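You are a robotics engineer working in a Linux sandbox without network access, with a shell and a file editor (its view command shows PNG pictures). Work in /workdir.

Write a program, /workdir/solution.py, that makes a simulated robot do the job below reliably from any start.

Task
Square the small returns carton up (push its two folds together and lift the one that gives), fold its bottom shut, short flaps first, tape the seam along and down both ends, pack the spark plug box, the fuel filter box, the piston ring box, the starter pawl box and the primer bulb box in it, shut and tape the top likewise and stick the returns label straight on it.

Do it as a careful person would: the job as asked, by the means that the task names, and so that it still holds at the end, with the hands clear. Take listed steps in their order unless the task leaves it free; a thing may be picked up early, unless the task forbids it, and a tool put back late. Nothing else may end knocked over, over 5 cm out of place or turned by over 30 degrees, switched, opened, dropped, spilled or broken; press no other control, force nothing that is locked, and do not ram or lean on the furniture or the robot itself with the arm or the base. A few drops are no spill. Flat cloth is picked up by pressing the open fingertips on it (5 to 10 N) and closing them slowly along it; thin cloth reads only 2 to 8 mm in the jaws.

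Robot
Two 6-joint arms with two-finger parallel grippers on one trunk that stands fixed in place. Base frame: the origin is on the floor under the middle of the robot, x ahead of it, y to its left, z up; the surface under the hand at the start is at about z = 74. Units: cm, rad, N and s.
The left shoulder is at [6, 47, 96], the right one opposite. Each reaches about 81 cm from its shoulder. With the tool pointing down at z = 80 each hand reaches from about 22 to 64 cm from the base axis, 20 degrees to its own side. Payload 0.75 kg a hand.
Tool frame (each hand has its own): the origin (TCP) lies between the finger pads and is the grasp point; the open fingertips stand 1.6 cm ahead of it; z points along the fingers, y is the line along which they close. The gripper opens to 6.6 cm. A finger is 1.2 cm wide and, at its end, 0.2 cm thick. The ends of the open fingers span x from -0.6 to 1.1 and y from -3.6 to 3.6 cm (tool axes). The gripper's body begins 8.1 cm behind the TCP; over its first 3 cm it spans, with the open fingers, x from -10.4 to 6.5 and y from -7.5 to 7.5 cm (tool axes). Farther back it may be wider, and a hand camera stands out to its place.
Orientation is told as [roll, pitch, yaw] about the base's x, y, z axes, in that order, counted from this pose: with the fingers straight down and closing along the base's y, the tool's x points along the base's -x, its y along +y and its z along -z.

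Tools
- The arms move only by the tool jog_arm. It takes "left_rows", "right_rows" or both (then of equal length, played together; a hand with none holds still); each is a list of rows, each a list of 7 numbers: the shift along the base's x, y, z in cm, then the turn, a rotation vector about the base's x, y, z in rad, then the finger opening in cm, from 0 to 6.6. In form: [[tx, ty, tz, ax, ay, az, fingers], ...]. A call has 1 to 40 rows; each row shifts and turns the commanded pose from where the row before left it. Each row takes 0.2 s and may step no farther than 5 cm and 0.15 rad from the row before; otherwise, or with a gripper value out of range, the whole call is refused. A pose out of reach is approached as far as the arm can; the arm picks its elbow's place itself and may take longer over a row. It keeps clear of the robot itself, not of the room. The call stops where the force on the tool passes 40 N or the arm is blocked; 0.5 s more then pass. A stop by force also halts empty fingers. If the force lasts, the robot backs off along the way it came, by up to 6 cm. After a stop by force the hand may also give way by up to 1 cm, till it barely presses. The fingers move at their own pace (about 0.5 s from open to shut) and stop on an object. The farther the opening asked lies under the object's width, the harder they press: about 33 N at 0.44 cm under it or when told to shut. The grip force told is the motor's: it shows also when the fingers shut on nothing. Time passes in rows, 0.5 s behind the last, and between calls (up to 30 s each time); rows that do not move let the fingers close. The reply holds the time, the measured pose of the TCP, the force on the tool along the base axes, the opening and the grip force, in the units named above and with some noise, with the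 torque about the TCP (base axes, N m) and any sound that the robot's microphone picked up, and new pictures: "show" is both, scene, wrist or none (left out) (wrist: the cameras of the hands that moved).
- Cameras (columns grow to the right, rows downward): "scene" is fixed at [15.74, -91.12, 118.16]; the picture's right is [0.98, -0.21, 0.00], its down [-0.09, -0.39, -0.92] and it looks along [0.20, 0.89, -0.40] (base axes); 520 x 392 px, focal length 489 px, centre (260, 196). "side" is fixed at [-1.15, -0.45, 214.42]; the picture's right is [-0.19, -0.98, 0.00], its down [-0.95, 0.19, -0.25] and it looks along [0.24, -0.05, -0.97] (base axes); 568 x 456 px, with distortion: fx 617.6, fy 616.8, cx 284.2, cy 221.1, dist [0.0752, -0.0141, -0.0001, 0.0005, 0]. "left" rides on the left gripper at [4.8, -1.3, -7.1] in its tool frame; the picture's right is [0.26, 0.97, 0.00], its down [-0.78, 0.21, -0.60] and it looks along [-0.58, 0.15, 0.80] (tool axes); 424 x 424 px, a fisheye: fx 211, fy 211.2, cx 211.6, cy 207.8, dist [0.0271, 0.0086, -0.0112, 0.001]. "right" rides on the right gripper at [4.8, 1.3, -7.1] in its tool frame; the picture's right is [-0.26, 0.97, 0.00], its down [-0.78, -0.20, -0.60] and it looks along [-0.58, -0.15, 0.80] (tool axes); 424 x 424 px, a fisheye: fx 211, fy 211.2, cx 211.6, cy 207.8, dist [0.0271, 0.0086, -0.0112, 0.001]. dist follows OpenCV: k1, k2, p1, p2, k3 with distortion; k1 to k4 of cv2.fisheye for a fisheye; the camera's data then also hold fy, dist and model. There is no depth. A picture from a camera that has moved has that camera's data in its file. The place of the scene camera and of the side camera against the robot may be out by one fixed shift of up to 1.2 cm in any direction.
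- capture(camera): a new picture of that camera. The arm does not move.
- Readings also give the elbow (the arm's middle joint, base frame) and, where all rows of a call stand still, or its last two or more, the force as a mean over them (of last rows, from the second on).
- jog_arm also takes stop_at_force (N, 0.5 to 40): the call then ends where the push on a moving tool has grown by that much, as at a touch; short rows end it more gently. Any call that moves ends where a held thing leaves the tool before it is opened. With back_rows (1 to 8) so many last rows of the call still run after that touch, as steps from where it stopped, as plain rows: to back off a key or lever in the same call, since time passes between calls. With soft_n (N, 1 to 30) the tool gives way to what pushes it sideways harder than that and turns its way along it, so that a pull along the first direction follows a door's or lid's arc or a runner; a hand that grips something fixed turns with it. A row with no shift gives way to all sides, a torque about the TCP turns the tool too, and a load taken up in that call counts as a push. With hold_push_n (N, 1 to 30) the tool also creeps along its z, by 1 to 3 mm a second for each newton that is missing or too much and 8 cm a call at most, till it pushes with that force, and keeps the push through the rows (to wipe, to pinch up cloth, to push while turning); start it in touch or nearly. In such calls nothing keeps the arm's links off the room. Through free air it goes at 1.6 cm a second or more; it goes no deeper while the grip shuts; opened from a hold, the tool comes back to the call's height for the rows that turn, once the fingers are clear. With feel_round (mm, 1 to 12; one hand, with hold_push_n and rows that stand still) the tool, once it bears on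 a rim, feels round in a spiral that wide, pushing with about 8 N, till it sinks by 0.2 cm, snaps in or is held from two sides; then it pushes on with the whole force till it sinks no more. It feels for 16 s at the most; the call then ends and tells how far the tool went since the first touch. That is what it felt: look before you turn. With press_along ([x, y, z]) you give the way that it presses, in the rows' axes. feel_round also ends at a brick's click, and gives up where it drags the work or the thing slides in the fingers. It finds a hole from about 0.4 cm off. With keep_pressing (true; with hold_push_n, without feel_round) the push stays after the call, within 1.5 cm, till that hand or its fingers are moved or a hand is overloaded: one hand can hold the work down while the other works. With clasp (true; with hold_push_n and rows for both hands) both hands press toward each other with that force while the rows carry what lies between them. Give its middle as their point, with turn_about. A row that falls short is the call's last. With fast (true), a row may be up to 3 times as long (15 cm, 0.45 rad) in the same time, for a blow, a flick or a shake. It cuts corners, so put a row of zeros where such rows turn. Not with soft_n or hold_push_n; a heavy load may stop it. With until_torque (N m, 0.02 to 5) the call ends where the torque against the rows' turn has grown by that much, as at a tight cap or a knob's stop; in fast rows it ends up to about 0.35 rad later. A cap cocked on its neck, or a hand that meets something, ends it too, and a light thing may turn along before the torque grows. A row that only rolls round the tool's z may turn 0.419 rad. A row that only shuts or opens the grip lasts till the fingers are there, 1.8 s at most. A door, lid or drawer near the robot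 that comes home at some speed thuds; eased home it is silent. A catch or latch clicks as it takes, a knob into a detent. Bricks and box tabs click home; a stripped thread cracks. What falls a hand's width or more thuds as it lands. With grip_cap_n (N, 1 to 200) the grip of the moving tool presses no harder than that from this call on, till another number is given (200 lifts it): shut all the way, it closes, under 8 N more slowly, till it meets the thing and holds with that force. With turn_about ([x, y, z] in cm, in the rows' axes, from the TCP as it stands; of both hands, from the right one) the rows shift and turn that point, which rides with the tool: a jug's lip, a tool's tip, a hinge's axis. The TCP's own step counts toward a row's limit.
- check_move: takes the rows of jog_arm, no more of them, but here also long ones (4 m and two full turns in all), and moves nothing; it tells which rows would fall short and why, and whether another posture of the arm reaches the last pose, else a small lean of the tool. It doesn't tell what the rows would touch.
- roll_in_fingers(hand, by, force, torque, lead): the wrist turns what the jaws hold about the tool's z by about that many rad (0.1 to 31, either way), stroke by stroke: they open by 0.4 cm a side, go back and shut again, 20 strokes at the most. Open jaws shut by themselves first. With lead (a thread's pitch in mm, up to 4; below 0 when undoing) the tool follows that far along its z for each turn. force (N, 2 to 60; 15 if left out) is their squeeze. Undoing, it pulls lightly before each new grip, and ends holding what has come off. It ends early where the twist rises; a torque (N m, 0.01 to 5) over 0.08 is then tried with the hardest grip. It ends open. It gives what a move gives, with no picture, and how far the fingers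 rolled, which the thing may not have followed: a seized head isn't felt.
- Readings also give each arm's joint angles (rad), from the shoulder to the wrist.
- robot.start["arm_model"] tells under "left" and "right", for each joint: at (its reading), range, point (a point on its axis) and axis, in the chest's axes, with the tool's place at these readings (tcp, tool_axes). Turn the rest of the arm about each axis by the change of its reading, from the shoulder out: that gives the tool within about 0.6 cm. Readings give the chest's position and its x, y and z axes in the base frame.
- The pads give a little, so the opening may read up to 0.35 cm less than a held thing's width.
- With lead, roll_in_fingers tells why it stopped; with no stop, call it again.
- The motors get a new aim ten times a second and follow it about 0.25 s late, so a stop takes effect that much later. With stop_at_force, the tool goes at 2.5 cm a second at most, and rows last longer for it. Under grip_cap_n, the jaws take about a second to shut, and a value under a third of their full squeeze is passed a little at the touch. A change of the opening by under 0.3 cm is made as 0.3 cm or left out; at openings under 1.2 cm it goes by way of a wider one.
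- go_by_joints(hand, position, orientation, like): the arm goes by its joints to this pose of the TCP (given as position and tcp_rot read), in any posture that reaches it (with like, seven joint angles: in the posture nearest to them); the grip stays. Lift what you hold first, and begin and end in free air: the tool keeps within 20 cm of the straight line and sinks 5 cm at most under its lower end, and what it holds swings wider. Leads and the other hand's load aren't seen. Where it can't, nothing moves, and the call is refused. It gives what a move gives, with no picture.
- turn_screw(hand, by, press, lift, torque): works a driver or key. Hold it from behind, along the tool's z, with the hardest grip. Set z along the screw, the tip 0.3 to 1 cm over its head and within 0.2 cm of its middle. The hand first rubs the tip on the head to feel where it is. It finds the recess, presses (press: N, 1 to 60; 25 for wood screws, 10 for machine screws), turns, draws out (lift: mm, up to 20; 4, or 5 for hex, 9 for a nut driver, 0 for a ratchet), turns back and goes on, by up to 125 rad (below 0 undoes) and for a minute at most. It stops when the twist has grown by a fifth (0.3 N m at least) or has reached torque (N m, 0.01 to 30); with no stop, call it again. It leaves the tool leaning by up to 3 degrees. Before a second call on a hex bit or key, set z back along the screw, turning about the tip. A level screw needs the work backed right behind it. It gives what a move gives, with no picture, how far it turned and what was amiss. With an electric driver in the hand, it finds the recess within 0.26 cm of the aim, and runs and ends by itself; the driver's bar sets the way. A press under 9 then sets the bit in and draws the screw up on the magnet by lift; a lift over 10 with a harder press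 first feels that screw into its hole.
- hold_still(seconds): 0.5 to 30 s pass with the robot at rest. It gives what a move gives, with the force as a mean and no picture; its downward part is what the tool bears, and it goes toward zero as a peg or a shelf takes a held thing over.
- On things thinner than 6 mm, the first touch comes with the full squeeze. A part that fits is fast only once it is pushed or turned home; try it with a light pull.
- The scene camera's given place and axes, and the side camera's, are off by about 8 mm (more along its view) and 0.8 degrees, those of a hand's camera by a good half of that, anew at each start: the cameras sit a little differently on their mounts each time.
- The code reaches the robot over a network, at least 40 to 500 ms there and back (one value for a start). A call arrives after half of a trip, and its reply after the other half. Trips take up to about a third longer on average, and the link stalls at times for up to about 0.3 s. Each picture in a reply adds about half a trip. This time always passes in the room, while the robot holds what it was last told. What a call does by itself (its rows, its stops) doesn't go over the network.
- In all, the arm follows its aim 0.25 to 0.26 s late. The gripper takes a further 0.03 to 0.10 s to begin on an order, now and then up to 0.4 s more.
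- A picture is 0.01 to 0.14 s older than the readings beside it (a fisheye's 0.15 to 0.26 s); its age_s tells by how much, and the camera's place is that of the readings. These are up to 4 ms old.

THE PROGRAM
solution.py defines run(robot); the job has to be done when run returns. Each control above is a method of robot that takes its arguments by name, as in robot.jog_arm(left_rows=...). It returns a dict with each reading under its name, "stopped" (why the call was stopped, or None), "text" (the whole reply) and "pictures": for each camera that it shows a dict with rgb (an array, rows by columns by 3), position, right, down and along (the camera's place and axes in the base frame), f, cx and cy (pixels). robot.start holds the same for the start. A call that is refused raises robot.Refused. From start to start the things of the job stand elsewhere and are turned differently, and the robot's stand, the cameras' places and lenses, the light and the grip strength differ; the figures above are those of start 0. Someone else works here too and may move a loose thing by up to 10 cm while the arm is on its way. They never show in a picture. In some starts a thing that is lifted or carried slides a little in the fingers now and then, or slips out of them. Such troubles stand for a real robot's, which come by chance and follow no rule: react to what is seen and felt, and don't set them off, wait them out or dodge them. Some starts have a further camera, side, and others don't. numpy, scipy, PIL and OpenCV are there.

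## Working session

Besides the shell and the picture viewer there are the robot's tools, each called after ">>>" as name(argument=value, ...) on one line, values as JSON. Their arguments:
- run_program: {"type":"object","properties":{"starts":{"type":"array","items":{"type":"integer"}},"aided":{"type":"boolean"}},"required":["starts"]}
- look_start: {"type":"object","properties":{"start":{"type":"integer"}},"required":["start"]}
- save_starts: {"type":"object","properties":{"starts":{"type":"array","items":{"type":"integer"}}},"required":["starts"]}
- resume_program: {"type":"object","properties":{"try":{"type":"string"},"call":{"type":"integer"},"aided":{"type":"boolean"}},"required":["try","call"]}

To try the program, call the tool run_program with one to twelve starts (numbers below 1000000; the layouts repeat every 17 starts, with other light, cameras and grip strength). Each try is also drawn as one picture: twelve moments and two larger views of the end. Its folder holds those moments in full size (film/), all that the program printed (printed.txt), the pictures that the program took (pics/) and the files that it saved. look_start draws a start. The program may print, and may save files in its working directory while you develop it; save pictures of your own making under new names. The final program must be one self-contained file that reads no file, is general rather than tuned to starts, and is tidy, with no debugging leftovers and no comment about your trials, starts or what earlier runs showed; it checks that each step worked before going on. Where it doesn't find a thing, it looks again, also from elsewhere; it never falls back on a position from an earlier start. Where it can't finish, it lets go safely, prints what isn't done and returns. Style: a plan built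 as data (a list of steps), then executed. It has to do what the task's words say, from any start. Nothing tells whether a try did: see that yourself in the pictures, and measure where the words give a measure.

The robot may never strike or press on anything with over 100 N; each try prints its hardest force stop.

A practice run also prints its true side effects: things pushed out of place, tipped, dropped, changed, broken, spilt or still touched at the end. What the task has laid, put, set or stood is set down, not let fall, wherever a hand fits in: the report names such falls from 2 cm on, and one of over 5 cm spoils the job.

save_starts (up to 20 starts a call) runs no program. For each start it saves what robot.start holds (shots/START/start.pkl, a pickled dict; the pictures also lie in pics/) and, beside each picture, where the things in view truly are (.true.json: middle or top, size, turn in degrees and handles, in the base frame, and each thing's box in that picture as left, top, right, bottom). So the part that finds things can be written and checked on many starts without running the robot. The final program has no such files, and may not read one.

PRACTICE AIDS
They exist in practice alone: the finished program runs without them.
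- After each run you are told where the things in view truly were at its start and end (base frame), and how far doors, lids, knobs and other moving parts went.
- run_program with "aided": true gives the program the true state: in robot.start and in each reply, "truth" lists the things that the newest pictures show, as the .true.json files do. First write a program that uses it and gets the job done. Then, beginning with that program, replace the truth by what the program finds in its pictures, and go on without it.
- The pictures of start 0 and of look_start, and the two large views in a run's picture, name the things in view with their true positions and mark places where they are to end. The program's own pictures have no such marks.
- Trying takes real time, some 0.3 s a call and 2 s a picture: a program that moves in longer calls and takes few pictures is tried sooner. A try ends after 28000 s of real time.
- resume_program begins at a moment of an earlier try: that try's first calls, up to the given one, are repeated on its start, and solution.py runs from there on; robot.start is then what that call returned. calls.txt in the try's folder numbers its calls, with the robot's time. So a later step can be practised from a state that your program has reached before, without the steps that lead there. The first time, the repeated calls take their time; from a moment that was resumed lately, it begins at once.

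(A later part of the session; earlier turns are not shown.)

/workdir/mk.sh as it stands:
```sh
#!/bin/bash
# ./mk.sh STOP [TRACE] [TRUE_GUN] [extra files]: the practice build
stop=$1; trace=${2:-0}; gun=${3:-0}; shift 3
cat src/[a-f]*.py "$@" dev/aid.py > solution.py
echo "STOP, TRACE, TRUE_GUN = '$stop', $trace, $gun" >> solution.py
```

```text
truly, parts that move: small returns carton back bottom flap turns from 90 (shut) to 0 (open) degrees: 0 at the start, -1.5 to 90.4 on the way, 90 at the end; small returns carton back wall turns from 90 (shut) to 0 (open) degrees: 178 at the start, 46.7 to 178 on the way, 92.4 at the end; small returns carton front bottom flap turns from 90 (shut) to 0 (open) degrees: 0 at the start, -1.4 to 90.4 on the way, 90 at the end; small returns carton left wall turns from 90 (shut) to 0 (open) degrees: 2 at the start, 2 to 133.3 on the way, 87.6 at the end; small returns carton left bottom flap turns from 90 (shut) to 0 (open) degrees: 0 at the start, 0 to 150.9 on the way, 89.7 at the end; small returns carton left top flap turns from 90 (shut) to 0 (open) degrees: 0 at the start, 0 to 149.7 on the way, 90.8 at the end; small returns carton front top flap turns from 90 (shut) to 0 (open) degrees: 0 at the start, -46.8 to 90.4 on the way, 53.1 at the end; small returns carton back top flap turns from 90 (shut) to 0 (open) degrees: 0 at the start, -52.7 to 90.3 on the way, 53.1 at the end
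Trying to tape the top seam: the tape gun has slid in the fingers.
Trying to tape the top seam: stopped in row 10 (right hand): the held thing left the tool; the commanded pose is now the measured one.
Trying to bring the tape gun back: the jaws do not shut on the fallen gun.
Trying to bring the tape gun back: the jaws do not shut on the fallen gun.
Trying to bring the tape gun back: the jaws do not shut on the fallen gun.
Trying to tape the top seam: the tape gun is not at its place.
Trying to bring the tape gun back: the jaws do not shut on the fallen gun.
Trying to bring the tape gun back: the fallen gun is not to be seen.
Trying to bring the tape gun back: the fallen gun is not to be seen.
Trying to tape the top seam: the tape gun is not at its place.
Trying to bring the tape gun back: the jaws do not shut on the fallen gun.
Trying to bring the tape gun back: the fallen gun is not to be seen.
Trying to bring the tape gun back: the fallen gun is not to be seen.
Trying to tape the top seam: the tape gun is not at its place.
Not done: tape the top seam; turn it for the label; peel the label off; lay the label on the top; press the label down.

start 114: the program ran to its end; ended at 1436 s after 719 calls; force stops 0; side effects: none; picture: runs/075_start114/film.png
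truly, at the start (base frame, cm): spark plug box middle [33.7, 37.6, 75.3], turned 95.0 degrees; small returns carton inside top [42.5, 4.1, 82.0], turned -99.0 degrees; fuel filter box middle [43.1, 39.8, 75.7], turned 118.0 degrees; piston ring box middle [33.6, -28.5, 75.0], turned -3.0 degrees; starter pawl box middle [36.0, -36.9, 75.2], turned -170.0 degrees; primer bulb box middle [35.7, -45.6, 75.6], turned 133.0 degrees; returns label middle [62.3, 34.2, 81.5], turned -98.0 degrees; small returns carton back bottom flap middle [35.7, -10.0, 75.3], turned to 0.0 degrees (shut 90.0, open 0.0); small returns carton right bottom flap middle [35.5, -13.5, 74.6], turned to -0.0 degrees (shut 90.0, open 0.0); small returns carton left bottom flap middle [39.0, 8.2, 75.0], turned to 0.0 degrees (shut 90.0, open 0.0); small returns carton back wall middle [44.4, -11.4, 75.3], turned to 178.0 degrees (shut 90.0, open 0.0); small returns carton right wall middle [43.8, -14.9, 74.6], turned to 2.0 degrees (shut 90.0, open 0.0); small returns carton front bottom flap middle [38.1, 4.8, 74.4], turned to 0.0 degrees (shut 90.0, open 0.0); small returns carton left wall middle [47.4, 6.8, 75.0], turned to 2.0 degrees (shut 90.0, open 0.0); small returns carton back top flap middle [53.2, -12.9, 75.3], turned to 0.0 degrees (shut 90.0, open 0.0); small returns carton right top flap middle [52.2, -16.3, 74.6], turned to -0.0 degrees (shut 90.0, open 0.0)
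truly, at the end (base frame, cm): small returns carton middle [48.4, 7.1, 79.4], turned -58.0 degrees; spark plug box middle [45.2, 2.7, 75.8], turned -148.0 degrees; small returns carton inside top [41.9, 3.0, 75.0], turned -58.0 degrees; fuel filter box middle [43.1, 6.9, 76.5], turned -145.0 degrees; piston ring box middle [35.0, 5.7, 75.9], turned -53.0 degrees; starter pawl box middle [42.1, -4.2, 76.1], turned -146.0 degrees; primer bulb box middle [37.8, 0.3, 76.1], turned -57.0 degrees; returns label middle [39.5, 1.2, 84.7], turned -146.0 degrees; small returns carton left top flap middle [38.3, 9.0, 83.9], turned to 93.0 degrees (shut 90.0, open 0.0); small returns carton back top flap middle [39.0, 0.3, 84.5], turned to 90.3 degrees (shut 90.0, open 0.0); small returns carton left wall middle [36.1, 12.1, 79.4], turned to 87.5 degrees (shut 90.0, open 0.0); small returns carton right top flap middle [45.9, -3.6, 83.9], turned to 92.8 degrees (shut 90.0, open 0.0); small returns carton front top flap middle [45.2, 5.0, 84.5], turned to 90.3 degrees (shut 90.0, open 0.0); small returns carton back wall middle [35.8, -1.7, 79.4], turned to 92.5 degrees (shut 90.0, open 0.0); small returns carton right wall middle [48.1, -6.8, 79.4], turned to 87.5 degrees (shut 90.0, open 0.0); small returns carton left bottom flap middle [38.3, 9.0, 74.7], turned to 89.7 degrees (shut 90.0, open 0.0)
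truly, parts that move: small returns carton back bottom flap turns from 90 (shut) to 0 (open) degrees: 0 at the start, 0 to 90.4 on the way, 90 at the end; small returns carton right bottom flap turns from 90 (shut) to 0 (open) degrees: -0 at the start, -0 to 153.4 on the way, 89.7 at the end; small returns carton left bottom flap turns from 90 (shut) to 0 (open) degrees: 0 at the start, 0 to 153.5 on the way, 89.7 at the end; small returns carton back wall turns from 90 (shut) to 0 (open) degrees: 178 at the start, 47.9 to 178 on the way, 92.5 at the end; small returns carton right wall turns from 90 (shut) to 0 (open) degrees: 2 at the start, 2 to 132.1 on the way, 87.5 at the end; small returns carton front bottom flap turns from 90 (shut) to 0 (open) degrees: 0 at the start, 0 to 90.4 on the way, 90 at the end; small returns carton left wall turns from 90 (shut) to 0 (open) degrees: 2 at the start, 2 to 132.1 on the way, 87.5 at the end; small returns carton back top flap turns from 90 (shut) to 0 (open) degrees: 0 at the start, -50.3 to 90.4 on the way, 90.3 at the end
The carton is packed, taped and labelled.

start 115: the program ran to its end; ended at 1471 s after 716 calls; force stops 0; side effects: none; picture: runs/075_start115/film.png
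truly, at the start (base frame, cm): small returns carton middle [44.2, 4.6, 74.4], turned -74.0 degrees; spark plug box middle [33.6, 31.4, 75.3], turned 58.0 degrees; small returns carton inside top [39.9, 3.4, 82.0], turned -74.0 degrees; fuel filter box middle [47.8, 33.1, 75.7], turned 40.0 degrees; piston ring box middle [34.9, -24.6, 75.0], turned 81.0 degrees; starter pawl box middle [35.5, -43.7, 75.2], turned -138.0 degrees; primer bulb box middle [37.3, -32.5, 75.6], turned 146.0 degrees; returns label middle [61.8, 31.7, 81.5], turned -59.0 degrees; small returns carton back bottom flap middle [39.7, -12.2, 75.3], turned to 0.0 degrees (shut 90.0, open 0.0); small returns carton back wall middle [48.3, -9.8, 75.3], turned to 178.0 degrees (shut 90.0, open 0.0); small returns carton left bottom flap middle [35.1, 5.7, 75.0], turned to 0.0 degrees (shut 90.0, open 0.0); small returns carton left wall middle [43.3, 8.0, 75.0], turned to 2.0 degrees (shut 90.0, open 0.0); small returns carton front bottom flap middle [35.7, 2.2, 74.4], turned to 0.0 degrees (shut 90.0, open 0.0); small returns carton back top flap middle [56.8, -7.4, 75.3], turned to 0.0 degrees (shut 90.0, open 0.0); small returns carton left top flap middle [51.4, 10.3, 75.0], turned to 0.0 degrees (shut 90.0, open 0.0); red tape gun middle [58.4, -31.1, 76.9], turned 10.0 degrees
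truly, at the end (base frame, cm): small returns carton middle [48.5, 7.2, 79.4], turned -58.0 degrees; spark plug box middle [45.2, 3.0, 75.8], turned -148.0 degrees; small returns carton inside top [42.0, 3.1, 75.0], turned -58.0 degrees; fuel filter box middle [43.2, 7.3, 76.5], turned 34.0 degrees; piston ring box middle [35.0, 5.5, 75.9], turned -144.0 degrees; starter pawl box middle [42.3, -4.2, 76.1], turned -147.0 degrees; primer bulb box middle [37.9, 0.2, 76.1], turned -58.0 degrees; returns label middle [39.8, 0.5, 84.7], turned -147.0 degrees; small returns carton left top flap middle [38.3, 9.2, 84.0], turned to 91.5 degrees (shut 90.0, open 0.0); small returns carton back top flap middle [39.0, 0.5, 84.5], turned to 90.3 degrees (shut 90.0, open 0.0); small returns carton left wall middle [36.2, 12.3, 79.4], turned to 87.6 degrees (shut 90.0, open 0.0); small returns carton right top flap middle [45.9, -3.5, 84.0], turned to 92.1 degrees (shut 90.0, open 0.0); small returns carton front top flap middle [45.2, 5.2, 84.5], turned to 90.3 degrees (shut 90.0, open 0.0); small returns carton back wall middle [35.8, -1.5, 79.4], turned to 92.4 degrees (shut 90.0, open 0.0); small returns carton right wall middle [48.1, -6.6, 79.4], turned to 87.6 degrees (shut 90.0, open 0.0); small returns carton left bottom flap middle [38.3, 9.2, 74.7], turned to 89.7 degrees (shut 90.0, open 0.0)
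truly, parts that move: small returns carton back bottom flap turns from 90 (shut) to 0 (open) degrees: 0 at the start, -1.5 to 90.4 on the way, 90 at the end; small returns carton back wall turns from 90 (shut) to 0 (open) degrees: 178 at the start, 46.3 to 178 on the way, 92.4 at the end; small returns carton left bottom flap turns from 90 (shut) to 0 (open) degrees: 0 at the start, 0 to 148 on the way, 89.7 at the end; small returns carton left wall turns from 90 (shut) to 0 (open) degrees: 2 at the start, 2 to 133.7 on the way, 87.6 at the end; small returns carton front bottom flap turns from 90 (shut) to 0 (open) degrees: 0 at the start, -1.4 to 90.4 on the way, 90 at the end; small returns carton back top flap turns from 90 (shut) to 0 (open) degrees: 0 at the start, -51.7 to 90.4 on the way, 90.3 at the end; small returns carton left top flap turns from 90 (shut) to 0 (open) degrees: 0 at the start, 0 to 151 on the way, 91.5 at the end; small returns carton front top flap turns from 90 (shut) to 0 (open) degrees: 0 at the start, -47.6 to 90.4 on the way, 90.3 at the end
The carton is packed, taped and labelled.

start 116: the program ran to its end; ended at 1413 s after 704 calls; force stops 0; side effects: none; picture: runs/075_start116/film.png
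truly, at the start (base frame, cm): small returns carton middle [39.2, 8.9, 74.4], turned -92.0 degrees; spark plug box middle [35.2, 41.1, 75.3], turned 30.0 degrees; small returns carton inside top [34.8, 9.1, 82.0], turned -92.0 degrees; fuel filter box middle [45.0, 34.6, 75.7], turned 51.0 degrees; piston ring box middle [34.9, -24.2, 75.0], turned -24.0 degrees; starter pawl box middle [32.8, -31.9, 75.2], turned 12.0 degrees; primer bulb box middle [52.5, -24.2, 75.6], turned -77.0 degrees; returns label middle [61.4, 34.3, 81.5], turned -68.0 degrees; small returns carton back bottom flap middle [29.9, -5.8, 75.3], turned to 0.0 degrees (shut 90.0, open 0.0); small returns carton back wall middle [38.8, -6.1, 75.3], turned to 178.0 degrees (shut 90.0, open 0.0); small returns carton left bottom flap middle [30.9, 12.7, 75.0], turned to 0.0 degrees (shut 90.0, open 0.0); small returns carton left wall middle [39.3, 12.4, 75.0], turned to 2.0 degrees (shut 90.0, open 0.0); small returns carton front bottom flap middle [30.4, 9.2, 74.4], turned to 0.0 degrees (shut 90.0, open 0.0); small returns carton back top flap middle [47.7, -6.3, 75.3], turned to 0.0 degrees (shut 90.0, open 0.0); small returns carton left top flap middle [47.8, 12.2, 75.0], turned to 0.0 degrees (shut 90.0, open 0.0); small returns carton front top flap middle [48.1, 8.7, 74.4], turned to 0.0 degrees (shut 90.0, open 0.0)
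truly, at the end (base frame, cm): small returns carton middle [48.6, 7.2, 79.4], turned -58.0 degrees; spark plug box middle [45.3, 2.9, 75.8], turned -148.0 degrees; small returns carton inside top [42.1, 3.1, 75.0], turned -58.0 degrees; fuel filter box middle [43.4, 7.0, 76.5], turned -146.0 degrees; starter pawl box middle [42.4, -4.1, 76.1], turned 36.0 degrees; primer bulb box middle [38.1, 0.7, 76.1], turned 122.0 degrees; returns label middle [39.7, 1.3, 84.7], turned -147.0 degrees; small returns carton left top flap middle [38.5, 9.2, 84.1], turned to 90.4 degrees (shut 90.0, open 0.0); small returns carton back top flap middle [39.1, 0.6, 84.5], turned to 90.3 degrees (shut 90.0, open 0.0); small returns carton left wall middle [36.3, 12.4, 79.4], turned to 87.7 degrees (shut 90.0, open 0.0); small returns carton right top flap middle [46.0, -3.5, 84.0], turned to 92.0 degrees (shut 90.0, open 0.0); small returns carton back wall middle [35.8, -1.4, 79.4], turned to 92.3 degrees (shut 90.0, open 0.0); small returns carton front top flap middle [45.4, 5.2, 84.5], turned to 90.2 degrees (shut 90.0, open 0.0); small returns carton right wall middle [48.1, -6.6, 79.4], turned to 87.7 degrees (shut 90.0, open 0.0); small returns carton left bottom flap middle [38.5, 9.2, 74.7], turned to 89.7 degrees (shut 90.0, open 0.0); small returns carton back bottom flap middle [39.1, 0.6, 74.4], turned to 90.0 degrees (shut 90.0, open 0.0)
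truly, parts that move: small returns carton back bottom flap turns from 90 (shut) to 0 (open) degrees: 0 at the start, -0.7 to 90.4 on the way, 90 at the end; small returns carton back wall turns from 90 (shut) to 0 (open) degrees: 178 at the start, 48.8 to 178 on the way, 92.3 at the end; small returns carton left bottom flap turns from 90 (shut) to 0 (open) degrees: 0 at the start, 0 to 146.4 on the way, 89.7 at the end; small returns carton left wall turns from 90 (shut) to 0 (open) degrees: 2 at the start, 2 to 131.2 on the way, 87.7 at the end; small returns carton front bottom flap turns from 90 (shut) to 0 (open) degrees: 0 at the start, -0.2 to 90.4 on the way, 90 at the end; small returns carton back top flap turns from 90 (shut) to 0 (open) degrees: 0 at the start, -49.6 to 90.4 on the way, 90.3 at the end; small returns carton left top flap turns from 90 (shut) to 0 (open) degrees: 0 at the start, 0 to 149.1 on the way, 90.4 at the end; small returns carton front top flap turns from 90 (shut) to 0 (open) degrees: 0 at the start, -48.8 to 90.4 on the way, 90.2 at the end
The carton is packed, taped and labelled.

start 117: the program ran to its end; ended at 1411 s after 773 calls; force stops 0; side effects: none; picture: runs/075_start117/film.png
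truly, at the start (base frame, cm): small returns carton middle [39.5, 6.8, 74.4], turned -87.0 degrees; spark plug box middle [35.6, 29.5, 75.3], turned -11.0 degrees; small returns carton inside top [35.0, 6.6, 82.0], turned -87.0 degrees; fuel filter box middle [27.2, 41.0, 75.7], turned -29.0 degrees; piston ring box middle [25.7, -23.2, 75.0], turned 99.0 degrees; starter pawl box middle [23.0, -44.9, 75.2], turned -164.0 degrees; primer bulb box middle [23.2, -36.0, 75.6], turned 152.0 degrees; returns label middle [51.1, 33.6, 81.5], turned -88.0 degrees; small returns carton left wall middle [39.3, 10.3, 75.0], turned to 2.0 degrees (shut 90.0, open 0.0); small returns carton back bottom flap middle [31.3, -8.6, 75.3], turned to 0.0 degrees (shut 90.0, open 0.0); small returns carton left bottom flap middle [30.8, 9.9, 75.0], turned to 0.0 degrees (shut 90.0, open 0.0); small returns carton back wall middle [40.2, -8.2, 75.3], turned to 178.0 degrees (shut 90.0, open 0.0); small returns carton left top flap middle [47.8, 10.7, 75.0], turned to 0.0 degrees (shut 90.0, open 0.0); small returns carton front bottom flap middle [30.6, 6.4, 74.4], turned to 0.0 degrees (shut 90.0, open 0.0); small returns carton front top flap middle [48.3, 7.2, 74.4], turned to 0.0 degrees (shut 90.0, open 0.0); label feeder middle [53.7, 33.7, 77.7], turned -88.0 degrees
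truly, at the end (base frame, cm): small returns carton middle [29.7, -1.7, 79.4], turned 121.0 degrees; spark plug box middle [33.2, 2.6, 75.9], turned 27.0 degrees; small returns carton inside top [36.3, 2.3, 75.0], turned 121.0 degrees; fuel filter box middle [35.6, -3.1, 76.6], turned 32.0 degrees; piston ring box middle [42.4, -0.2, 75.9], turned -59.0 degrees; starter pawl box middle [36.3, 9.6, 76.1], turned 33.0 degrees; primer bulb box middle [23.2, -36.0, 75.6], turned 152.0 degrees; returns label middle [51.1, 33.6, 81.5], turned -88.0 degrees; small returns carton right top flap middle [30.5, 12.1, 87.9], turned to -0.0 degrees (shut 90.0, open 0.0); small returns carton front top flap middle [28.5, -2.4, 88.0], turned to -22.4 degrees (shut 90.0, open 0.0); small returns carton left top flap middle [41.9, -7.1, 87.9], turned to 0.0 degrees (shut 90.0, open 0.0); small returns carton right wall middle [30.5, 12.1, 79.4], turned to 87.6 degrees (shut 90.0, open 0.0); small returns carton back top flap middle [43.9, 7.5, 88.0], turned to -23.4 degrees (shut 90.0, open 0.0); small returns carton left wall middle [41.9, -7.1, 79.4], turned to 87.6 degrees (shut 90.0, open 0.0); small returns carton right bottom flap middle [32.5, 8.9, 74.8], turned to 89.9 degrees (shut 90.0, open 0.0); small returns carton back wall middle [42.6, 6.7, 79.4], turned to 92.4 degrees (shut 90.0, open 0.0)
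truly, parts that move: small returns carton left wall turns from 90 (shut) to 0 (open) degrees: 2 at the start, 2 to 132.9 on the way, 87.6 at the end; small returns carton back bottom flap turns from 90 (shut) to 0 (open) degrees: 0 at the start, -1.5 to 90.4 on the way, 90.1 at the end; small returns carton left bottom flap turns from 90 (shut) to 0 (open) degrees: 0 at the start, 0 to 146 on the way, 89.9 at the end; small returns carton back wall turns from 90 (shut) to 0 (open) degrees: 178 at the start, 47.1 to 178 on the way, 92.4 at the end; small returns carton left top flap turns from 90 (shut) to 0 (open) degrees: 0 at the start, 0 to 0 on the way, 0 at the end; small returns carton front bottom flap turns from 90 (shut) to 0 (open) degrees: 0 at the start, -1.4 to 90.4 on the way, 90.2 at the end; small returns carton front top flap turns from 90 (shut) to 0 (open) degrees: 0 at the start, -49.7 to 1.4 on the way, -22.4 at the end; small returns carton back top flap turns from 90 (shut) to 0 (open) degrees: 0 at the start, -51.2 to 1 on the way, -23.4 at the end
Trying to pack the fuel filter box: stopped in row 5 (left hand): the held thing left the tool; the commanded pose is now the measured one.
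Trying to pack the primer bulb box: the primer bulb box does not lie still.
Trying to pack the primer bulb box: the primer bulb box does not lie still.
Trying to pack the primer bulb box: the primer bulb box does not lie still.
Trying to pack the primer bulb box: the primer bulb box does not lie still.
Trying to pack the primer bulb box: the primer bulb box does not lie still.
Not done: pack the primer bulb box; fold the short top flaps; fold the long top flaps; tape the top seam; turn it for the label; peel the label off; lay the label on the top; press the label down.

start 118: the program ran to its end; ended at 1707 s after 762 calls; force stops 0; side effects: none; picture: runs/075_start118/film.png
truly, at the start (base frame, cm): small returns carton middle [39.5, 9.6, 74.4], turned -81.0 degrees; spark plug box middle [33.8, 44.3, 75.3], turned -129.0 degrees; small returns carton inside top [35.1, 8.9, 82.0], turned -81.0 degrees; fuel filter box middle [30.3, 33.6, 75.7], turned 68.0 degrees; piston ring box middle [32.1, -25.6, 75.0], turned -1.0 degrees; starter pawl box middle [32.0, -35.4, 75.2], turned -127.0 degrees; primer bulb box middle [44.3, -21.8, 75.6], turned -61.0 degrees; returns label middle [46.3, 38.0, 81.5], turned -78.0 degrees; label feeder middle [48.8, 38.5, 77.7], turned -78.0 degrees; small returns carton back bottom flap middle [33.1, -6.6, 75.3], turned to 0.0 degrees (shut 90.0, open 0.0); small returns carton back wall middle [41.9, -5.2, 75.3], turned to 178.0 degrees (shut 90.0, open 0.0); small returns carton left top flap middle [47.4, 14.4, 75.0], turned to 0.0 degrees (shut 90.0, open 0.0); small returns carton left wall middle [39.0, 13.1, 75.0], turned to 2.0 degrees (shut 90.0, open 0.0); small returns carton front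 top flap middle [48.3, 11.0, 74.4], turned to 0.0 degrees (shut 90.0, open 0.0); small returns carton back top flap middle [50.6, -3.8, 75.3], turned to 0.0 degrees (shut 90.0, open 0.0); small returns carton left bottom flap middle [30.6, 11.7, 75.0], turned to 0.0 degrees (shut 90.0, open 0.0)
truly, at the end (base frame, cm): small returns carton middle [45.6, 7.3, 79.4], turned -59.0 degrees; spark plug box middle [42.6, 3.0, 75.8], turned 32.0 degrees; small returns carton inside top [39.0, 3.3, 75.0], turned -59.0 degrees; fuel filter box middle [40.4, 7.3, 76.5], turned -146.0 degrees; piston ring box middle [32.5, 5.5, 75.9], turned -58.0 degrees; starter pawl box middle [39.3, -4.0, 76.1], turned -148.0 degrees; primer bulb box middle [34.6, 0.4, 76.1], turned 121.0 degrees; returns label middle [36.6, 1.5, 84.7], turned -148.0 degrees; small returns carton left top flap middle [35.5, 9.4, 84.0], turned to 91.7 degrees (shut 90.0, open 0.0); small returns carton back top flap middle [36.1, 0.7, 84.5], turned to 90.3 degrees (shut 90.0, open 0.0); small returns carton left wall middle [33.4, 12.5, 79.4], turned to 87.5 degrees (shut 90.0, open 0.0); small returns carton right top flap middle [42.9, -3.4, 84.0], turned to 92.1 degrees (shut 90.0, open 0.0); small returns carton front top flap middle [42.3, 5.3, 84.5], turned to 90.2 degrees (shut 90.0, open 0.0); small returns carton back wall middle [32.8, -1.3, 79.4], turned to 92.5 degrees (shut 90.0, open 0.0); small returns carton right wall middle [45.0, -6.6, 79.4], turned to 87.5 degrees (shut 90.0, open 0.0); small returns carton left bottom flap middle [35.5, 9.4, 74.7], turned to 89.7 degrees (shut 90.0, open 0.0)
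truly, parts that move: small returns carton back bottom flap turns from 90 (shut) to 0 (open) degrees: 0 at the start, -1.5 to 90.4 on the way, 90 at the end; small returns carton back wall turns from 90 (shut) to 0 (open) degrees: 178 at the start, 46.9 to 178 on the way, 92.5 at the end; small returns carton left top flap turns from 90 (shut) to 0 (open) degrees: 0 at the start, 0 to 151.5 on the way, 91.7 at the end; small returns carton left wall turns from 90 (shut) to 0 (open) degrees: 2 at the start, 2 to 133.1 on the way, 87.5 at the end; small returns carton front top flap turns from 90 (shut) to 0 (open) degrees: 0 at the start, -47.2 to 90.4 on the way, 90.2 at the end; small returns carton back top flap turns from 90 (shut) to 0 (open) degrees: 0 at the start, -50.9 to 90.4 on the way, 90.3 at the end; small returns carton left bottom flap turns from 90 (shut) to 0 (open) degrees: 0 at the start, 0 to 153.8 on the way, 89.7 at the end; small returns carton front bottom flap turns from 90 (shut) to 0 (open) degrees: 0 at the start, -1.4 to 90.4 on the way, 90 at the end
The carton is packed, taped and labelled.

start 119: the program ran to its end; ended at 1517 s after 730 calls; force stops 0; side effects: none; picture: runs/075_start119/film.png
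truly, at the start (base frame, cm): small returns carton middle [45.1, 3.2, 74.4], turned -96.0 degrees; spark plug box middle [31.5, 33.1, 75.3], turned 164.0 degrees; small returns carton inside top [40.7, 3.6, 82.0], turned -96.0 degrees; fuel filter box middle [41.8, 29.2, 75.7], turned -172.0 degrees; piston ring box middle [31.1, -32.0, 75.0], turned -162.0 degrees; starter pawl box middle [32.7, -45.3, 75.2], turned -3.0 degrees; primer bulb box middle [44.4, -26.8, 75.6], turned -94.0 degrees; returns label middle [57.4, 33.2, 81.5], turned -53.0 degrees; small returns carton back bottom flap middle [34.8, -10.9, 75.3], turned to 0.0 degrees (shut 90.0, open 0.0); small returns carton left bottom flap middle [37.0, 7.5, 75.0], turned to 0.0 degrees (shut 90.0, open 0.0); small returns carton back wall middle [43.6, -11.8, 75.3], turned to 178.0 degrees (shut 90.0, open 0.0); small returns carton left wall middle [45.4, 6.7, 75.0], turned to 2.0 degrees (shut 90.0, open 0.0); small returns carton front bottom flap middle [36.2, 4.0, 74.4], turned to 0.0 degrees (shut 90.0, open 0.0); small returns carton back top flap middle [52.5, -12.6, 75.3], turned to 0.0 degrees (shut 90.0, open 0.0); small returns carton left top flap middle [53.9, 5.8, 75.0], turned to 0.0 degrees (shut 90.0, open 0.0); small returns carton front top flap middle [53.9, 2.3, 74.4], turned to 0.0 degrees (shut 90.0, open 0.0)
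truly, at the end (base frame, cm): small returns carton middle [45.3, 7.1, 79.4], turned -58.0 degrees; spark plug box middle [42.2, 3.4, 75.8], turned 32.0 degrees; small returns carton inside top [38.8, 3.1, 75.0], turned -58.0 degrees; fuel filter box middle [40.3, 7.6, 76.5], turned -146.0 degrees; piston ring box middle [31.9, 5.6, 75.9], turned 124.0 degrees; starter pawl box middle [39.1, -4.0, 76.1], turned 39.0 degrees; primer bulb box middle [34.6, 0.3, 76.1], turned 123.0 degrees; returns label middle [36.3, 0.9, 84.7], turned -148.0 degrees; small returns carton left top flap middle [35.1, 9.2, 83.9], turned to 93.1 degrees (shut 90.0, open 0.0); small returns carton back top flap middle [35.8, 0.6, 84.5], turned to 90.3 degrees (shut 90.0, open 0.0); small returns carton left wall middle [33.0, 12.3, 79.4], turned to 88.0 degrees (shut 90.0, open 0.0); small returns carton right top flap middle [42.7, -3.5, 84.0], turned to 91.2 degrees (shut 90.0, open 0.0); small returns carton front top flap middle [42.1, 5.1, 84.5], turned to 90.3 degrees (shut 90.0, open 0.0); small returns carton back wall middle [32.6, -1.4, 79.4], turned to 92.0 degrees (shut 90.0, open 0.0); small returns carton right wall middle [44.9, -6.6, 79.4], turned to 88.0 degrees (shut 90.0, open 0.0); small returns carton left bottom flap middle [35.1, 9.2, 74.7], turned to 89.7 degrees (shut 90.0, open 0.0)
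truly, parts that move: small returns carton back bottom flap turns from 90 (shut) to 0 (open) degrees: 0 at the start, -1.5 to 90.5 on the way, 90 at the end; small returns carton left bottom flap turns from 90 (shut) to 0 (open) degrees: 0 at the start, 0 to 153.6 on the way, 89.7 at the end; small returns carton back wall turns from 90 (shut) to 0 (open) degrees: 178 at the start, 45 to 178 on the way, 92 at the end; small returns carton left wall turns from 90 (shut) to 0 (open) degrees: 2 at the start, 2 to 135 on the way, 88 at the end; small returns carton front bottom flap turns from 90 (shut) to 0 (open) degrees: 0 at the start, -1.4 to 90.5 on the way, 90 at the end; small returns carton back top flap turns from 90 (shut) to 0 (open) degrees: 0 at the start, -54.3 to 90.4 on the way, 90.3 at the end; small returns carton left top flap turns from 90 (shut) to 0 (open) degrees: 0 at the start, 0 to 153.5 on the way, 93.1 at the end; small returns carton front top flap turns from 90 (shut) to 0 (open) degrees: 0 at the start, -47.4 to 90.5 on the way, 90.3 at the end
The carton is packed, taped and labelled.

start 120: the program ran to its end; ended at 1558 s after 726 calls; force stops 0; side effects: none; picture: runs/075_start120/film.png
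truly, at the start (base frame, cm): small returns carton middle [41.2, 9.0, 74.4], turned -101.0 degrees; spark plug box middle [42.3, 30.4, 75.4], turned -99.0 degrees; small returns carton inside top [36.8, 9.9, 82.0], turned -101.0 degrees; fuel filter box middle [34.2, 49.3, 75.7], turned 3.0 degrees; piston ring box middle [31.2, -24.3, 75.0], turned 103.0 degrees; starter pawl box middle [35.1, -42.4, 75.2], turned -14.0 degrees; primer bulb box middle [41.1, -24.6, 75.6], turned -73.0 degrees; returns label middle [53.2, 40.4, 81.5], turned -114.0 degrees; small returns carton back wall middle [38.2, -5.7, 75.3], turned to 178.0 degrees (shut 90.0, open 0.0); small returns carton back bottom flap middle [29.5, -3.9, 75.3], turned to 0.0 degrees (shut 90.0, open 0.0); small returns carton back top flap middle [46.9, -7.4, 75.3], turned to 0.0 degrees (shut 90.0, open 0.0); small returns carton left bottom flap middle [33.5, 14.2, 75.0], turned to 0.0 degrees (shut 90.0, open 0.0); small returns carton front bottom flap middle [32.5, 10.8, 74.4], turned to 0.0 degrees (shut 90.0, open 0.0); small returns carton left wall middle [41.9, 12.5, 75.0], turned to 2.0 degrees (shut 90.0, open 0.0); small returns carton front top flap middle [49.9, 7.3, 74.4], turned to 0.0 degrees (shut 90.0, open 0.0); small returns carton left top flap middle [50.2, 10.8, 75.0], turned to 0.0 degrees (shut 90.0, open 0.0)
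truly, at the end (base frame, cm): small returns carton middle [45.8, 7.0, 79.4], turned -58.0 degrees; spark plug box middle [42.6, 2.5, 75.8], turned 33.0 degrees; small returns carton inside top [39.3, 3.0, 75.0], turned -58.0 degrees; fuel filter box middle [40.5, 7.0, 76.5], turned -142.0 degrees; piston ring box middle [32.9, 5.2, 75.9], turned 123.0 degrees; starter pawl box middle [39.2, -4.1, 76.1], turned 29.0 degrees; returns label middle [36.7, 0.8, 84.7], turned -147.0 degrees; small returns carton left top flap middle [35.7, 9.1, 83.9], turned to 92.9 degrees (shut 90.0, open 0.0); small returns carton back top flap middle [36.3, 0.4, 84.5], turned to 90.3 degrees (shut 90.0, open 0.0); small returns carton left wall middle [33.5, 12.2, 79.4], turned to 87.4 degrees (shut 90.0, open 0.0); small returns carton right top flap middle [43.2, -3.6, 84.1], turned to 90.0 degrees (shut 90.0, open 0.0); small returns carton front top flap middle [42.5, 5.0, 84.5], turned to 90.3 degrees (shut 90.0, open 0.0); small returns carton back wall middle [33.1, -1.6, 79.4], turned to 92.6 degrees (shut 90.0, open 0.0); small returns carton right wall middle [45.3, -6.8, 79.4], turned to 87.4 degrees (shut 90.0, open 0.0); small returns carton left bottom flap middle [35.7, 9.1, 74.7], turned to 89.7 degrees (shut 90.0, open 0.0); small returns carton back bottom flap middle [36.3, 0.4, 74.4], turned to 90.0 degrees (shut 90.0, open 0.0)
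truly, parts that move: small returns carton back wall turns from 90 (shut) to 0 (open) degrees: 178 at the start, 45.4 to 178 on the way, 92.6 at the end; small returns carton back bottom flap turns from 90 (shut) to 0 (open) degrees: 0 at the start, -1.5 to 90.4 on the way, 90 at the end; small returns carton back top flap turns from 90 (shut) to 0 (open) degrees: 0 at the start, -50.1 to 90.3 on the way, 90.3 at the end; small returns carton left bottom flap turns from 90 (shut) to 0 (open) degrees: 0 at the start, 0 to 153.5 on the way, 89.7 at the end; small returns carton front bottom flap turns from 90 (shut) to 0 (open) degrees: 0 at the start, -1.4 to 90.4 on the way, 90 at the end; small returns carton left wall turns from 90 (shut) to 0 (open) degrees: 2 at the start, 2 to 134.7 on the way, 87.4 at the end; small returns carton front top flap turns from 90 (shut) to 0 (open) degrees: 0 at the start, -48.5 to 90.4 on the way, 90.3 at the end; small returns carton left top flap turns from 90 (shut) to 0 (open) degrees: 0 at the start, 0 to 153.5 on the way, 92.9 at the end
The carton is packed, taped and labelled.

start 121: the program ran to its end; ended at 1471 s after 702 calls; force stops 0; side effects: none; picture: runs/075_start121/film.png
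truly, at the start (base frame, cm): spark plug box middle [42.3, 27.4, 75.3], turned 0.0 degrees; small returns carton inside top [40.1, 5.0, 82.0], turned -104.0 degrees; fuel filter box middle [36.3, 40.3, 75.7], turned 101.0 degrees; piston ring box middle [32.3, -28.7, 75.0], turned -71.0 degrees; starter pawl box middle [37.2, -44.4, 75.2], turned -83.0 degrees; primer bulb box middle [41.4, -25.3, 75.6], turned -69.0 degrees; returns label middle [57.6, 35.9, 81.5], turned -70.0 degrees; small returns carton back bottom flap middle [32.2, -8.4, 75.3], turned to 0.0 degrees (shut 90.0, open 0.0); small returns carton right bottom flap middle [31.7, -11.9, 74.6], turned to -0.0 degrees (shut 90.0, open 0.0); small returns carton back wall middle [40.8, -10.6, 75.3], turned to 178.0 degrees (shut 90.0, open 0.0); small returns carton right wall middle [39.9, -14.0, 74.6], turned to 2.0 degrees (shut 90.0, open 0.0); small returns carton back top flap middle [49.4, -12.8, 75.3], turned to 0.0 degrees (shut 90.0, open 0.0); small returns carton right top flap middle [48.2, -16.1, 74.6], turned to -0.0 degrees (shut 90.0, open 0.0); small returns carton front bottom flap middle [35.8, 6.1, 74.4], turned to 0.0 degrees (shut 90.0, open 0.0); small returns carton left bottom flap middle [37.0, 9.4, 75.0], turned to 0.0 degrees (shut 90.0, open 0.0); small returns carton left wall middle [45.3, 7.3, 75.0], turned to 2.0 degrees (shut 90.0, open 0.0)
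truly, at the end (base frame, cm): small returns carton middle [48.0, 7.3, 79.4], turned -58.0 degrees; spark plug box middle [44.6, 3.0, 75.8], turned -148.0 degrees; small returns carton inside top [41.5, 3.2, 75.0], turned -58.0 degrees; fuel filter box middle [42.7, 7.3, 76.5], turned -145.0 degrees; starter pawl box middle [41.8, -4.4, 76.1], turned -147.0 degrees; primer bulb box middle [37.6, 0.3, 76.1], turned 33.0 degrees; returns label middle [38.9, 1.3, 84.7], turned -147.0 degrees; small returns carton left top flap middle [37.8, 9.2, 84.1], turned to 90.1 degrees (shut 90.0, open 0.0); small returns carton back top flap middle [38.6, 0.6, 84.5], turned to 90.3 degrees (shut 90.0, open 0.0); small returns carton left wall middle [35.7, 12.4, 79.4], turned to 87.5 degrees (shut 90.0, open 0.0); small returns carton right top flap middle [45.5, -3.4, 84.1], turned to 90.0 degrees (shut 90.0, open 0.0); small returns carton front top flap middle [44.8, 5.3, 84.5], turned to 90.2 degrees (shut 90.0, open 0.0); small returns carton back wall middle [35.4, -1.4, 79.4], turned to 92.5 degrees (shut 90.0, open 0.0); small returns carton right wall middle [47.7, -6.5, 79.4], turned to 87.5 degrees (shut 90.0, open 0.0); small returns carton left bottom flap middle [37.8, 9.2, 74.7], turned to 89.7 degrees (shut 90.0, open 0.0); small returns carton back bottom flap middle [38.6, 0.6, 74.4], turned to 90.0 degrees (shut 90.0, open 0.0)
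truly, parts that move: small returns carton back bottom flap turns from 90 (shut) to 0 (open) degrees: 0 at the start, -1.5 to 90.4 on the way, 90 at the end; small returns carton right bottom flap turns from 90 (shut) to 0 (open) degrees: -0 at the start, -0 to 153.1 on the way, 89.7 at the end; small returns carton back wall turns from 90 (shut) to 0 (open) degrees: 178 at the start, 46.8 to 178 on the way, 92.5 at the end; small returns carton right wall turns from 90 (shut) to 0 (open) degrees: 2 at the start, 2 to 133.2 on the way, 87.5 at the end; small returns carton back top flap turns from 90 (shut) to 0 (open) degrees: 0 at the start, -50.9 to 90.3 on the way, 90.3 at the end; small returns carton right top flap turns from 90 (shut) to 0 (open) degrees: -0 at the start, -0 to 145.9 on the way, 90 at the end; small returns carton front bottom flap turns from 90 (shut) to 0 (open) degrees: 0 at the start, -1.4 to 90.4 on the way, 90 at the end; small returns carton left bottom flap turns from 90 (shut) to 0 (open) degrees: 0 at the start, 0 to 153.1 on the way, 89.7 at the end
The carton is packed, taped and labelled.

start 122: the program ran to its end; ended at 1779 s after 788 calls; force stops 0; side effects: none; picture: runs/075_start122/film.png
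truly, at the start (base frame, cm): small returns carton middle [36.3, 9.3, 74.4], turned -87.0 degrees; spark plug box middle [26.2, 36.3, 75.3], turned 157.0 degrees; small returns carton inside top [31.9, 9.1, 82.0], turned -87.0 degrees; fuel filter box middle [36.2, 43.5, 75.7], turned -115.0 degrees; piston ring box middle [38.4, -43.6, 75.0], turned -100.0 degrees; starter pawl box middle [23.6, -29.5, 75.2], turned -80.0 degrees; primer bulb box middle [31.8, -22.7, 75.6], turned -105.0 degrees; returns label middle [48.6, 39.1, 81.5], turned -90.0 degrees; small returns carton back wall middle [37.0, -5.7, 75.3], turned to 178.0 degrees (shut 90.0, open 0.0); small returns carton back bottom flap middle [28.2, -6.1, 75.3], turned to 0.0 degrees (shut 90.0, open 0.0); small returns carton back top flap middle [45.9, -5.3, 75.3], turned to 0.0 degrees (shut 90.0, open 0.0); small returns carton left wall middle [36.1, 12.8, 75.0], turned to 2.0 degrees (shut 90.0, open 0.0); small returns carton left bottom flap middle [27.7, 12.4, 75.0], turned to 0.0 degrees (shut 90.0, open 0.0); small returns carton left top flap middle [44.6, 13.2, 75.0], turned to 0.0 degrees (shut 90.0, open 0.0); small returns carton front bottom flap middle [27.4, 8.9, 74.4], turned to 0.0 degrees (shut 90.0, open 0.0); small returns carton front top flap middle [45.2, 9.7, 74.4], turned to 0.0 degrees (shut 90.0, open 0.0)
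truly, at the end (base frame, cm): small returns carton middle [42.7, 7.3, 79.4], turned -58.0 degrees; spark plug box middle [39.3, 2.8, 75.8], turned 33.0 degrees; small returns carton inside top [36.2, 3.2, 75.0], turned -58.0 degrees; fuel filter box middle [37.7, 7.0, 76.5], turned 34.0 degrees; piston ring box middle [29.7, 5.7, 75.9], turned -149.0 degrees; starter pawl box middle [36.3, -4.7, 76.1], turned -147.0 degrees; primer bulb box middle [32.0, 0.7, 76.1], turned 122.0 degrees; returns label middle [33.4, 1.2, 84.7], turned -147.0 degrees; small returns carton left top flap middle [32.6, 9.3, 83.9], turned to 93.0 degrees (shut 90.0, open 0.0); small returns carton back top flap middle [33.2, 0.6, 84.5], turned to 90.3 degrees (shut 90.0, open 0.0); small returns carton left wall middle [30.4, 12.4, 79.4], turned to 87.5 degrees (shut 90.0, open 0.0); small returns carton right top flap middle [40.1, -3.4, 84.0], turned to 91.5 degrees (shut 90.0, open 0.0); small returns carton back wall middle [30.0, -1.4, 79.4], turned to 92.5 degrees (shut 90.0, open 0.0); small returns carton front top flap middle [39.4, 5.3, 84.5], turned to 90.3 degrees (shut 90.0, open 0.0); small returns carton right wall middle [42.2, -6.6, 79.4], turned to 87.5 degrees (shut 90.0, open 0.0); small returns carton left bottom flap middle [32.6, 9.3, 74.7], turned to 89.7 degrees (shut 90.0, open 0.0)
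truly, parts that move: small returns carton back wall turns from 90 (shut) to 0 (open) degrees: 178 at the start, 47.8 to 178 on the way, 92.5 at the end; small returns carton back bottom flap turns from 90 (shut) to 0 (open) degrees: 0 at the start, -1.5 to 90.4 on the way, 90 at the end; small returns carton back top flap turns from 90 (shut) to 0 (open) degrees: 0 at the start, -54.9 to 90.4 on the way, 90.3 at the end; small returns carton left wall turns from 90 (shut) to 0 (open) degrees: 2 at the start, 2 to 132.2 on the way, 87.5 at the end; small returns carton left bottom flap turns from 90 (shut) to 0 (open) degrees: 0 at the start, 0 to 153.4 on the way, 89.7 at the end; small returns carton left top flap turns from 90 (shut) to 0 (open) degrees: 0 at the start, 0 to 153.6 on the way, 93 at the end; small returns carton front bottom flap turns from 90 (shut) to 0 (open) degrees: 0 at the start, -1.4 to 90.4 on the way, 90 at the end; small returns carton front top flap turns from 90 (shut) to 0 (open) degrees: 0 at the start, -52.6 to 90.4 on the way, 90.3 at the end
The carton is packed, taped and labelled.
```

```bash
cd /workdir
python mont.py 075_113 1.0 3 'film/1[01]*' 'film/09*'; grep -n "left the tool" runs/075_start113/calls.txt | head; wc -l runs/075_start113/calls.txt; ls runs/075_start113/pics | grep png | tail -100 | tr '\n' ' '
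```

```text
(400, 1920, 3)
783 runs/075_start113/calls.txt
655_left.png 656_right.png 658_left.png 659_right.png 662_left.png 663_right.png 665_left.png 666_right.png 668_left.png 669_right.png 671_right.png 679_left.png 680_right.png 682_right.png 684_right.png 686_right.png 688_right.png 691_left.png 692_right.png 694_left.png 695_right.png 697_left.png 698_right.png 700_left.png 701_right.png 703_left.png 704_right.png 707_left.png 708_right.png 710_right.png 712_right.png 714_right.png 716_right.png 719_left.png 720_right.png 722_left.png 723_right.png 725_left.png 726_right.png 728_left.png 729_right.png 731_left.png 732_right.png 735_left.png 736_right.png 737_left.png 738_right.png 741_left.png 742_right.png 744_right.png 746_right.png 748_right.png 750_right.png 753_left.png 754_right.png 756_left.png 757_right.png 759_left.png 760_right.png 762_left.png 763_right.png 765_left.png 766_right.png 768_right.png 778_left.png 779_right.png 781_right.png 783_right.png 785_right.png 787_right.png 790_left.png 791_right.png 793_left.png 794_right.png 796_left.png 797_right.png 799_left.png 800_right.png 802_left.png 803_right.png 806_left.png 807_right.png 809_right.png 811_right.png 813_right.png 815_right.png 818_left.png 819_right.png 821_left.png 822_right.png 824_left.png 825_right.png 827_left.png 828_right.png 830_left.png 831_right.png 834_left.png 835_right.png 836_left.png 837_right.png 
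```

View /workdir/view/a.png

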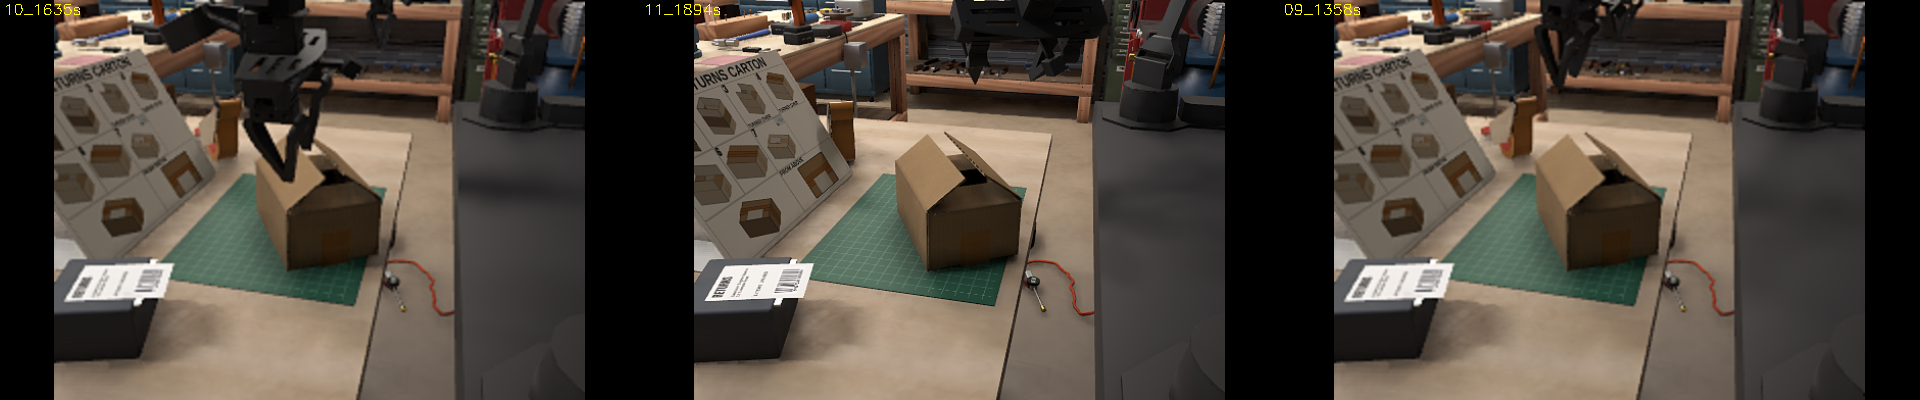

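```bash
cd /workdir && sed -n 520,620p runs/075_start113/calls.txt | cut -c1-70 | awk '{printf "%s | ", $0} END{print ""}' | sed 's/jog_arm/j/g; s/capture/c/g' | cut -c1-3000; ls runs/075_start113/pics | grep png | awk -F_ '$1>540 && $1<690' | tr '\n' ' '
```

```text
520 1103.9 s c | 521 1132.4 s j | 522 1132.4 s c | 523 1134.0 s j | 524 1134.9 s j | 525 1135.9 s j | 526 1136.8 s j | 527 1138.4 s j | 528 1140.4 s j | 529 1142.1 s j | 530 1143.9 s j | 531 1147.1 s j | 532 1147.2 s c | 533 1147.2 s c | 534 1150.4 s j | 535 1150.5 s c | 536 1151.8 s j | 537 1151.9 s c | 538 1153.5 s j | 539 1153.5 s c | 540 1155.5 s j | 541 1155.6 s c | 542 1182.3 s j | 543 1182.4 s c | 544 1184.2 s j | 545 1185.2 s j | 546 1186.2 s j | 547 1187.1 s j | 548 1188.7 s j | 549 1190.5 s j | 550 1192.3 s j | 551 1194.1 s j | 552 1197.4 s j | 553 1197.4 s c | 554 1197.5 s c | 555 1200.7 s j | 556 1200.7 s c | 557 1202.1 s j | 558 1202.2 s c | 559 1203.8 s j | 560 1203.8 s c | 561 1205.8 s j | 562 1205.9 s c | 563 1235.0 s j | 564 1235.0 s c | 565 1236.6 s j | 566 1238.2 s j | 567 1240.4 s j | 568 1242.1 s j | 569 1244.2 s j | 570 1247.4 s j | 571 1247.5 s c | 572 1247.6 s c | 573 1247.8 s c | 574 1247.9 s c | 575 1249.5 s j | 576 1250.9 s j | 577 1251.0 s c | 578 1251.0 s c | 579 1254.2 s j | 580 1254.3 s c | 581 1255.7 s j | 582 1255.7 s c | 583 1257.3 s j | 584 1257.4 s c | 585 1259.4 s j | 586 1259.4 s c | 587 1287.2 s j | 588 1287.2 s c | 589 1288.8 s j | 590 1289.8 s j | 591 1291.4 s j | 592 1293.1 s j | 593 1295.7 s j | 594 1297.2 s j | 595 1299.2 s j | 596 1301.5 s j | 597 1301.5 s c | 598 1303.0 s j | 599 1303.0 s c | 600 1304.6 s j | 601 1304.7 s c | 602 1306.7 s j | 603 1306.7 s c | 604 1336.3 s j | 605 1336.4 s c | 606 1336.5 s c | 607 1338.1 s j | 608 1338.1 s c | 609 1338.2 s c | 610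 1357.5 s j | 611 1357.5 s c | 612 1357.7 s c | 613 1359.9 s j | 614 1359.9 s c | 615 1360.0 s c | 616 1361.8 s j | 617 1361.9 s c | 618 1361.9 s c | 619 1394.1 s j | 620 1394.2 s c | 
541_left.png 542_right.png 546_left.png 547_right.png 558_left.png 559_right.png 561_right.png 563_right.png 565_right.png 567_right.png 569_right.png 580_left.png 581_right.png 583_right.png 585_right.png 587_right.png 589_right.png 591_right.png 601_left.png 602_right.png 604_right.png 606_right.png 608_right.png 611_right.png 613_right.png 620_left.png 621_right.png 622_left.png 623_right.png 626_left.png 627_right.png 629_right.png 631_right.png 633_right.png 635_right.png 638_right.png 647_right.png 649_right.png 651_right.png 653_right.png 655_left.png 656_right.png 658_left.png 659_right.png 662_left.png 663_right.png 665_left.png 666_right.png 668_left.png 669_right.png 671_right.png 679_left.png 680_right.png 682_right.png 684_right.png 686_right.png 688_right.png 
```

```bash
cd /workdir && ./mk.sh none 0 0
```

```text
(no output)
```

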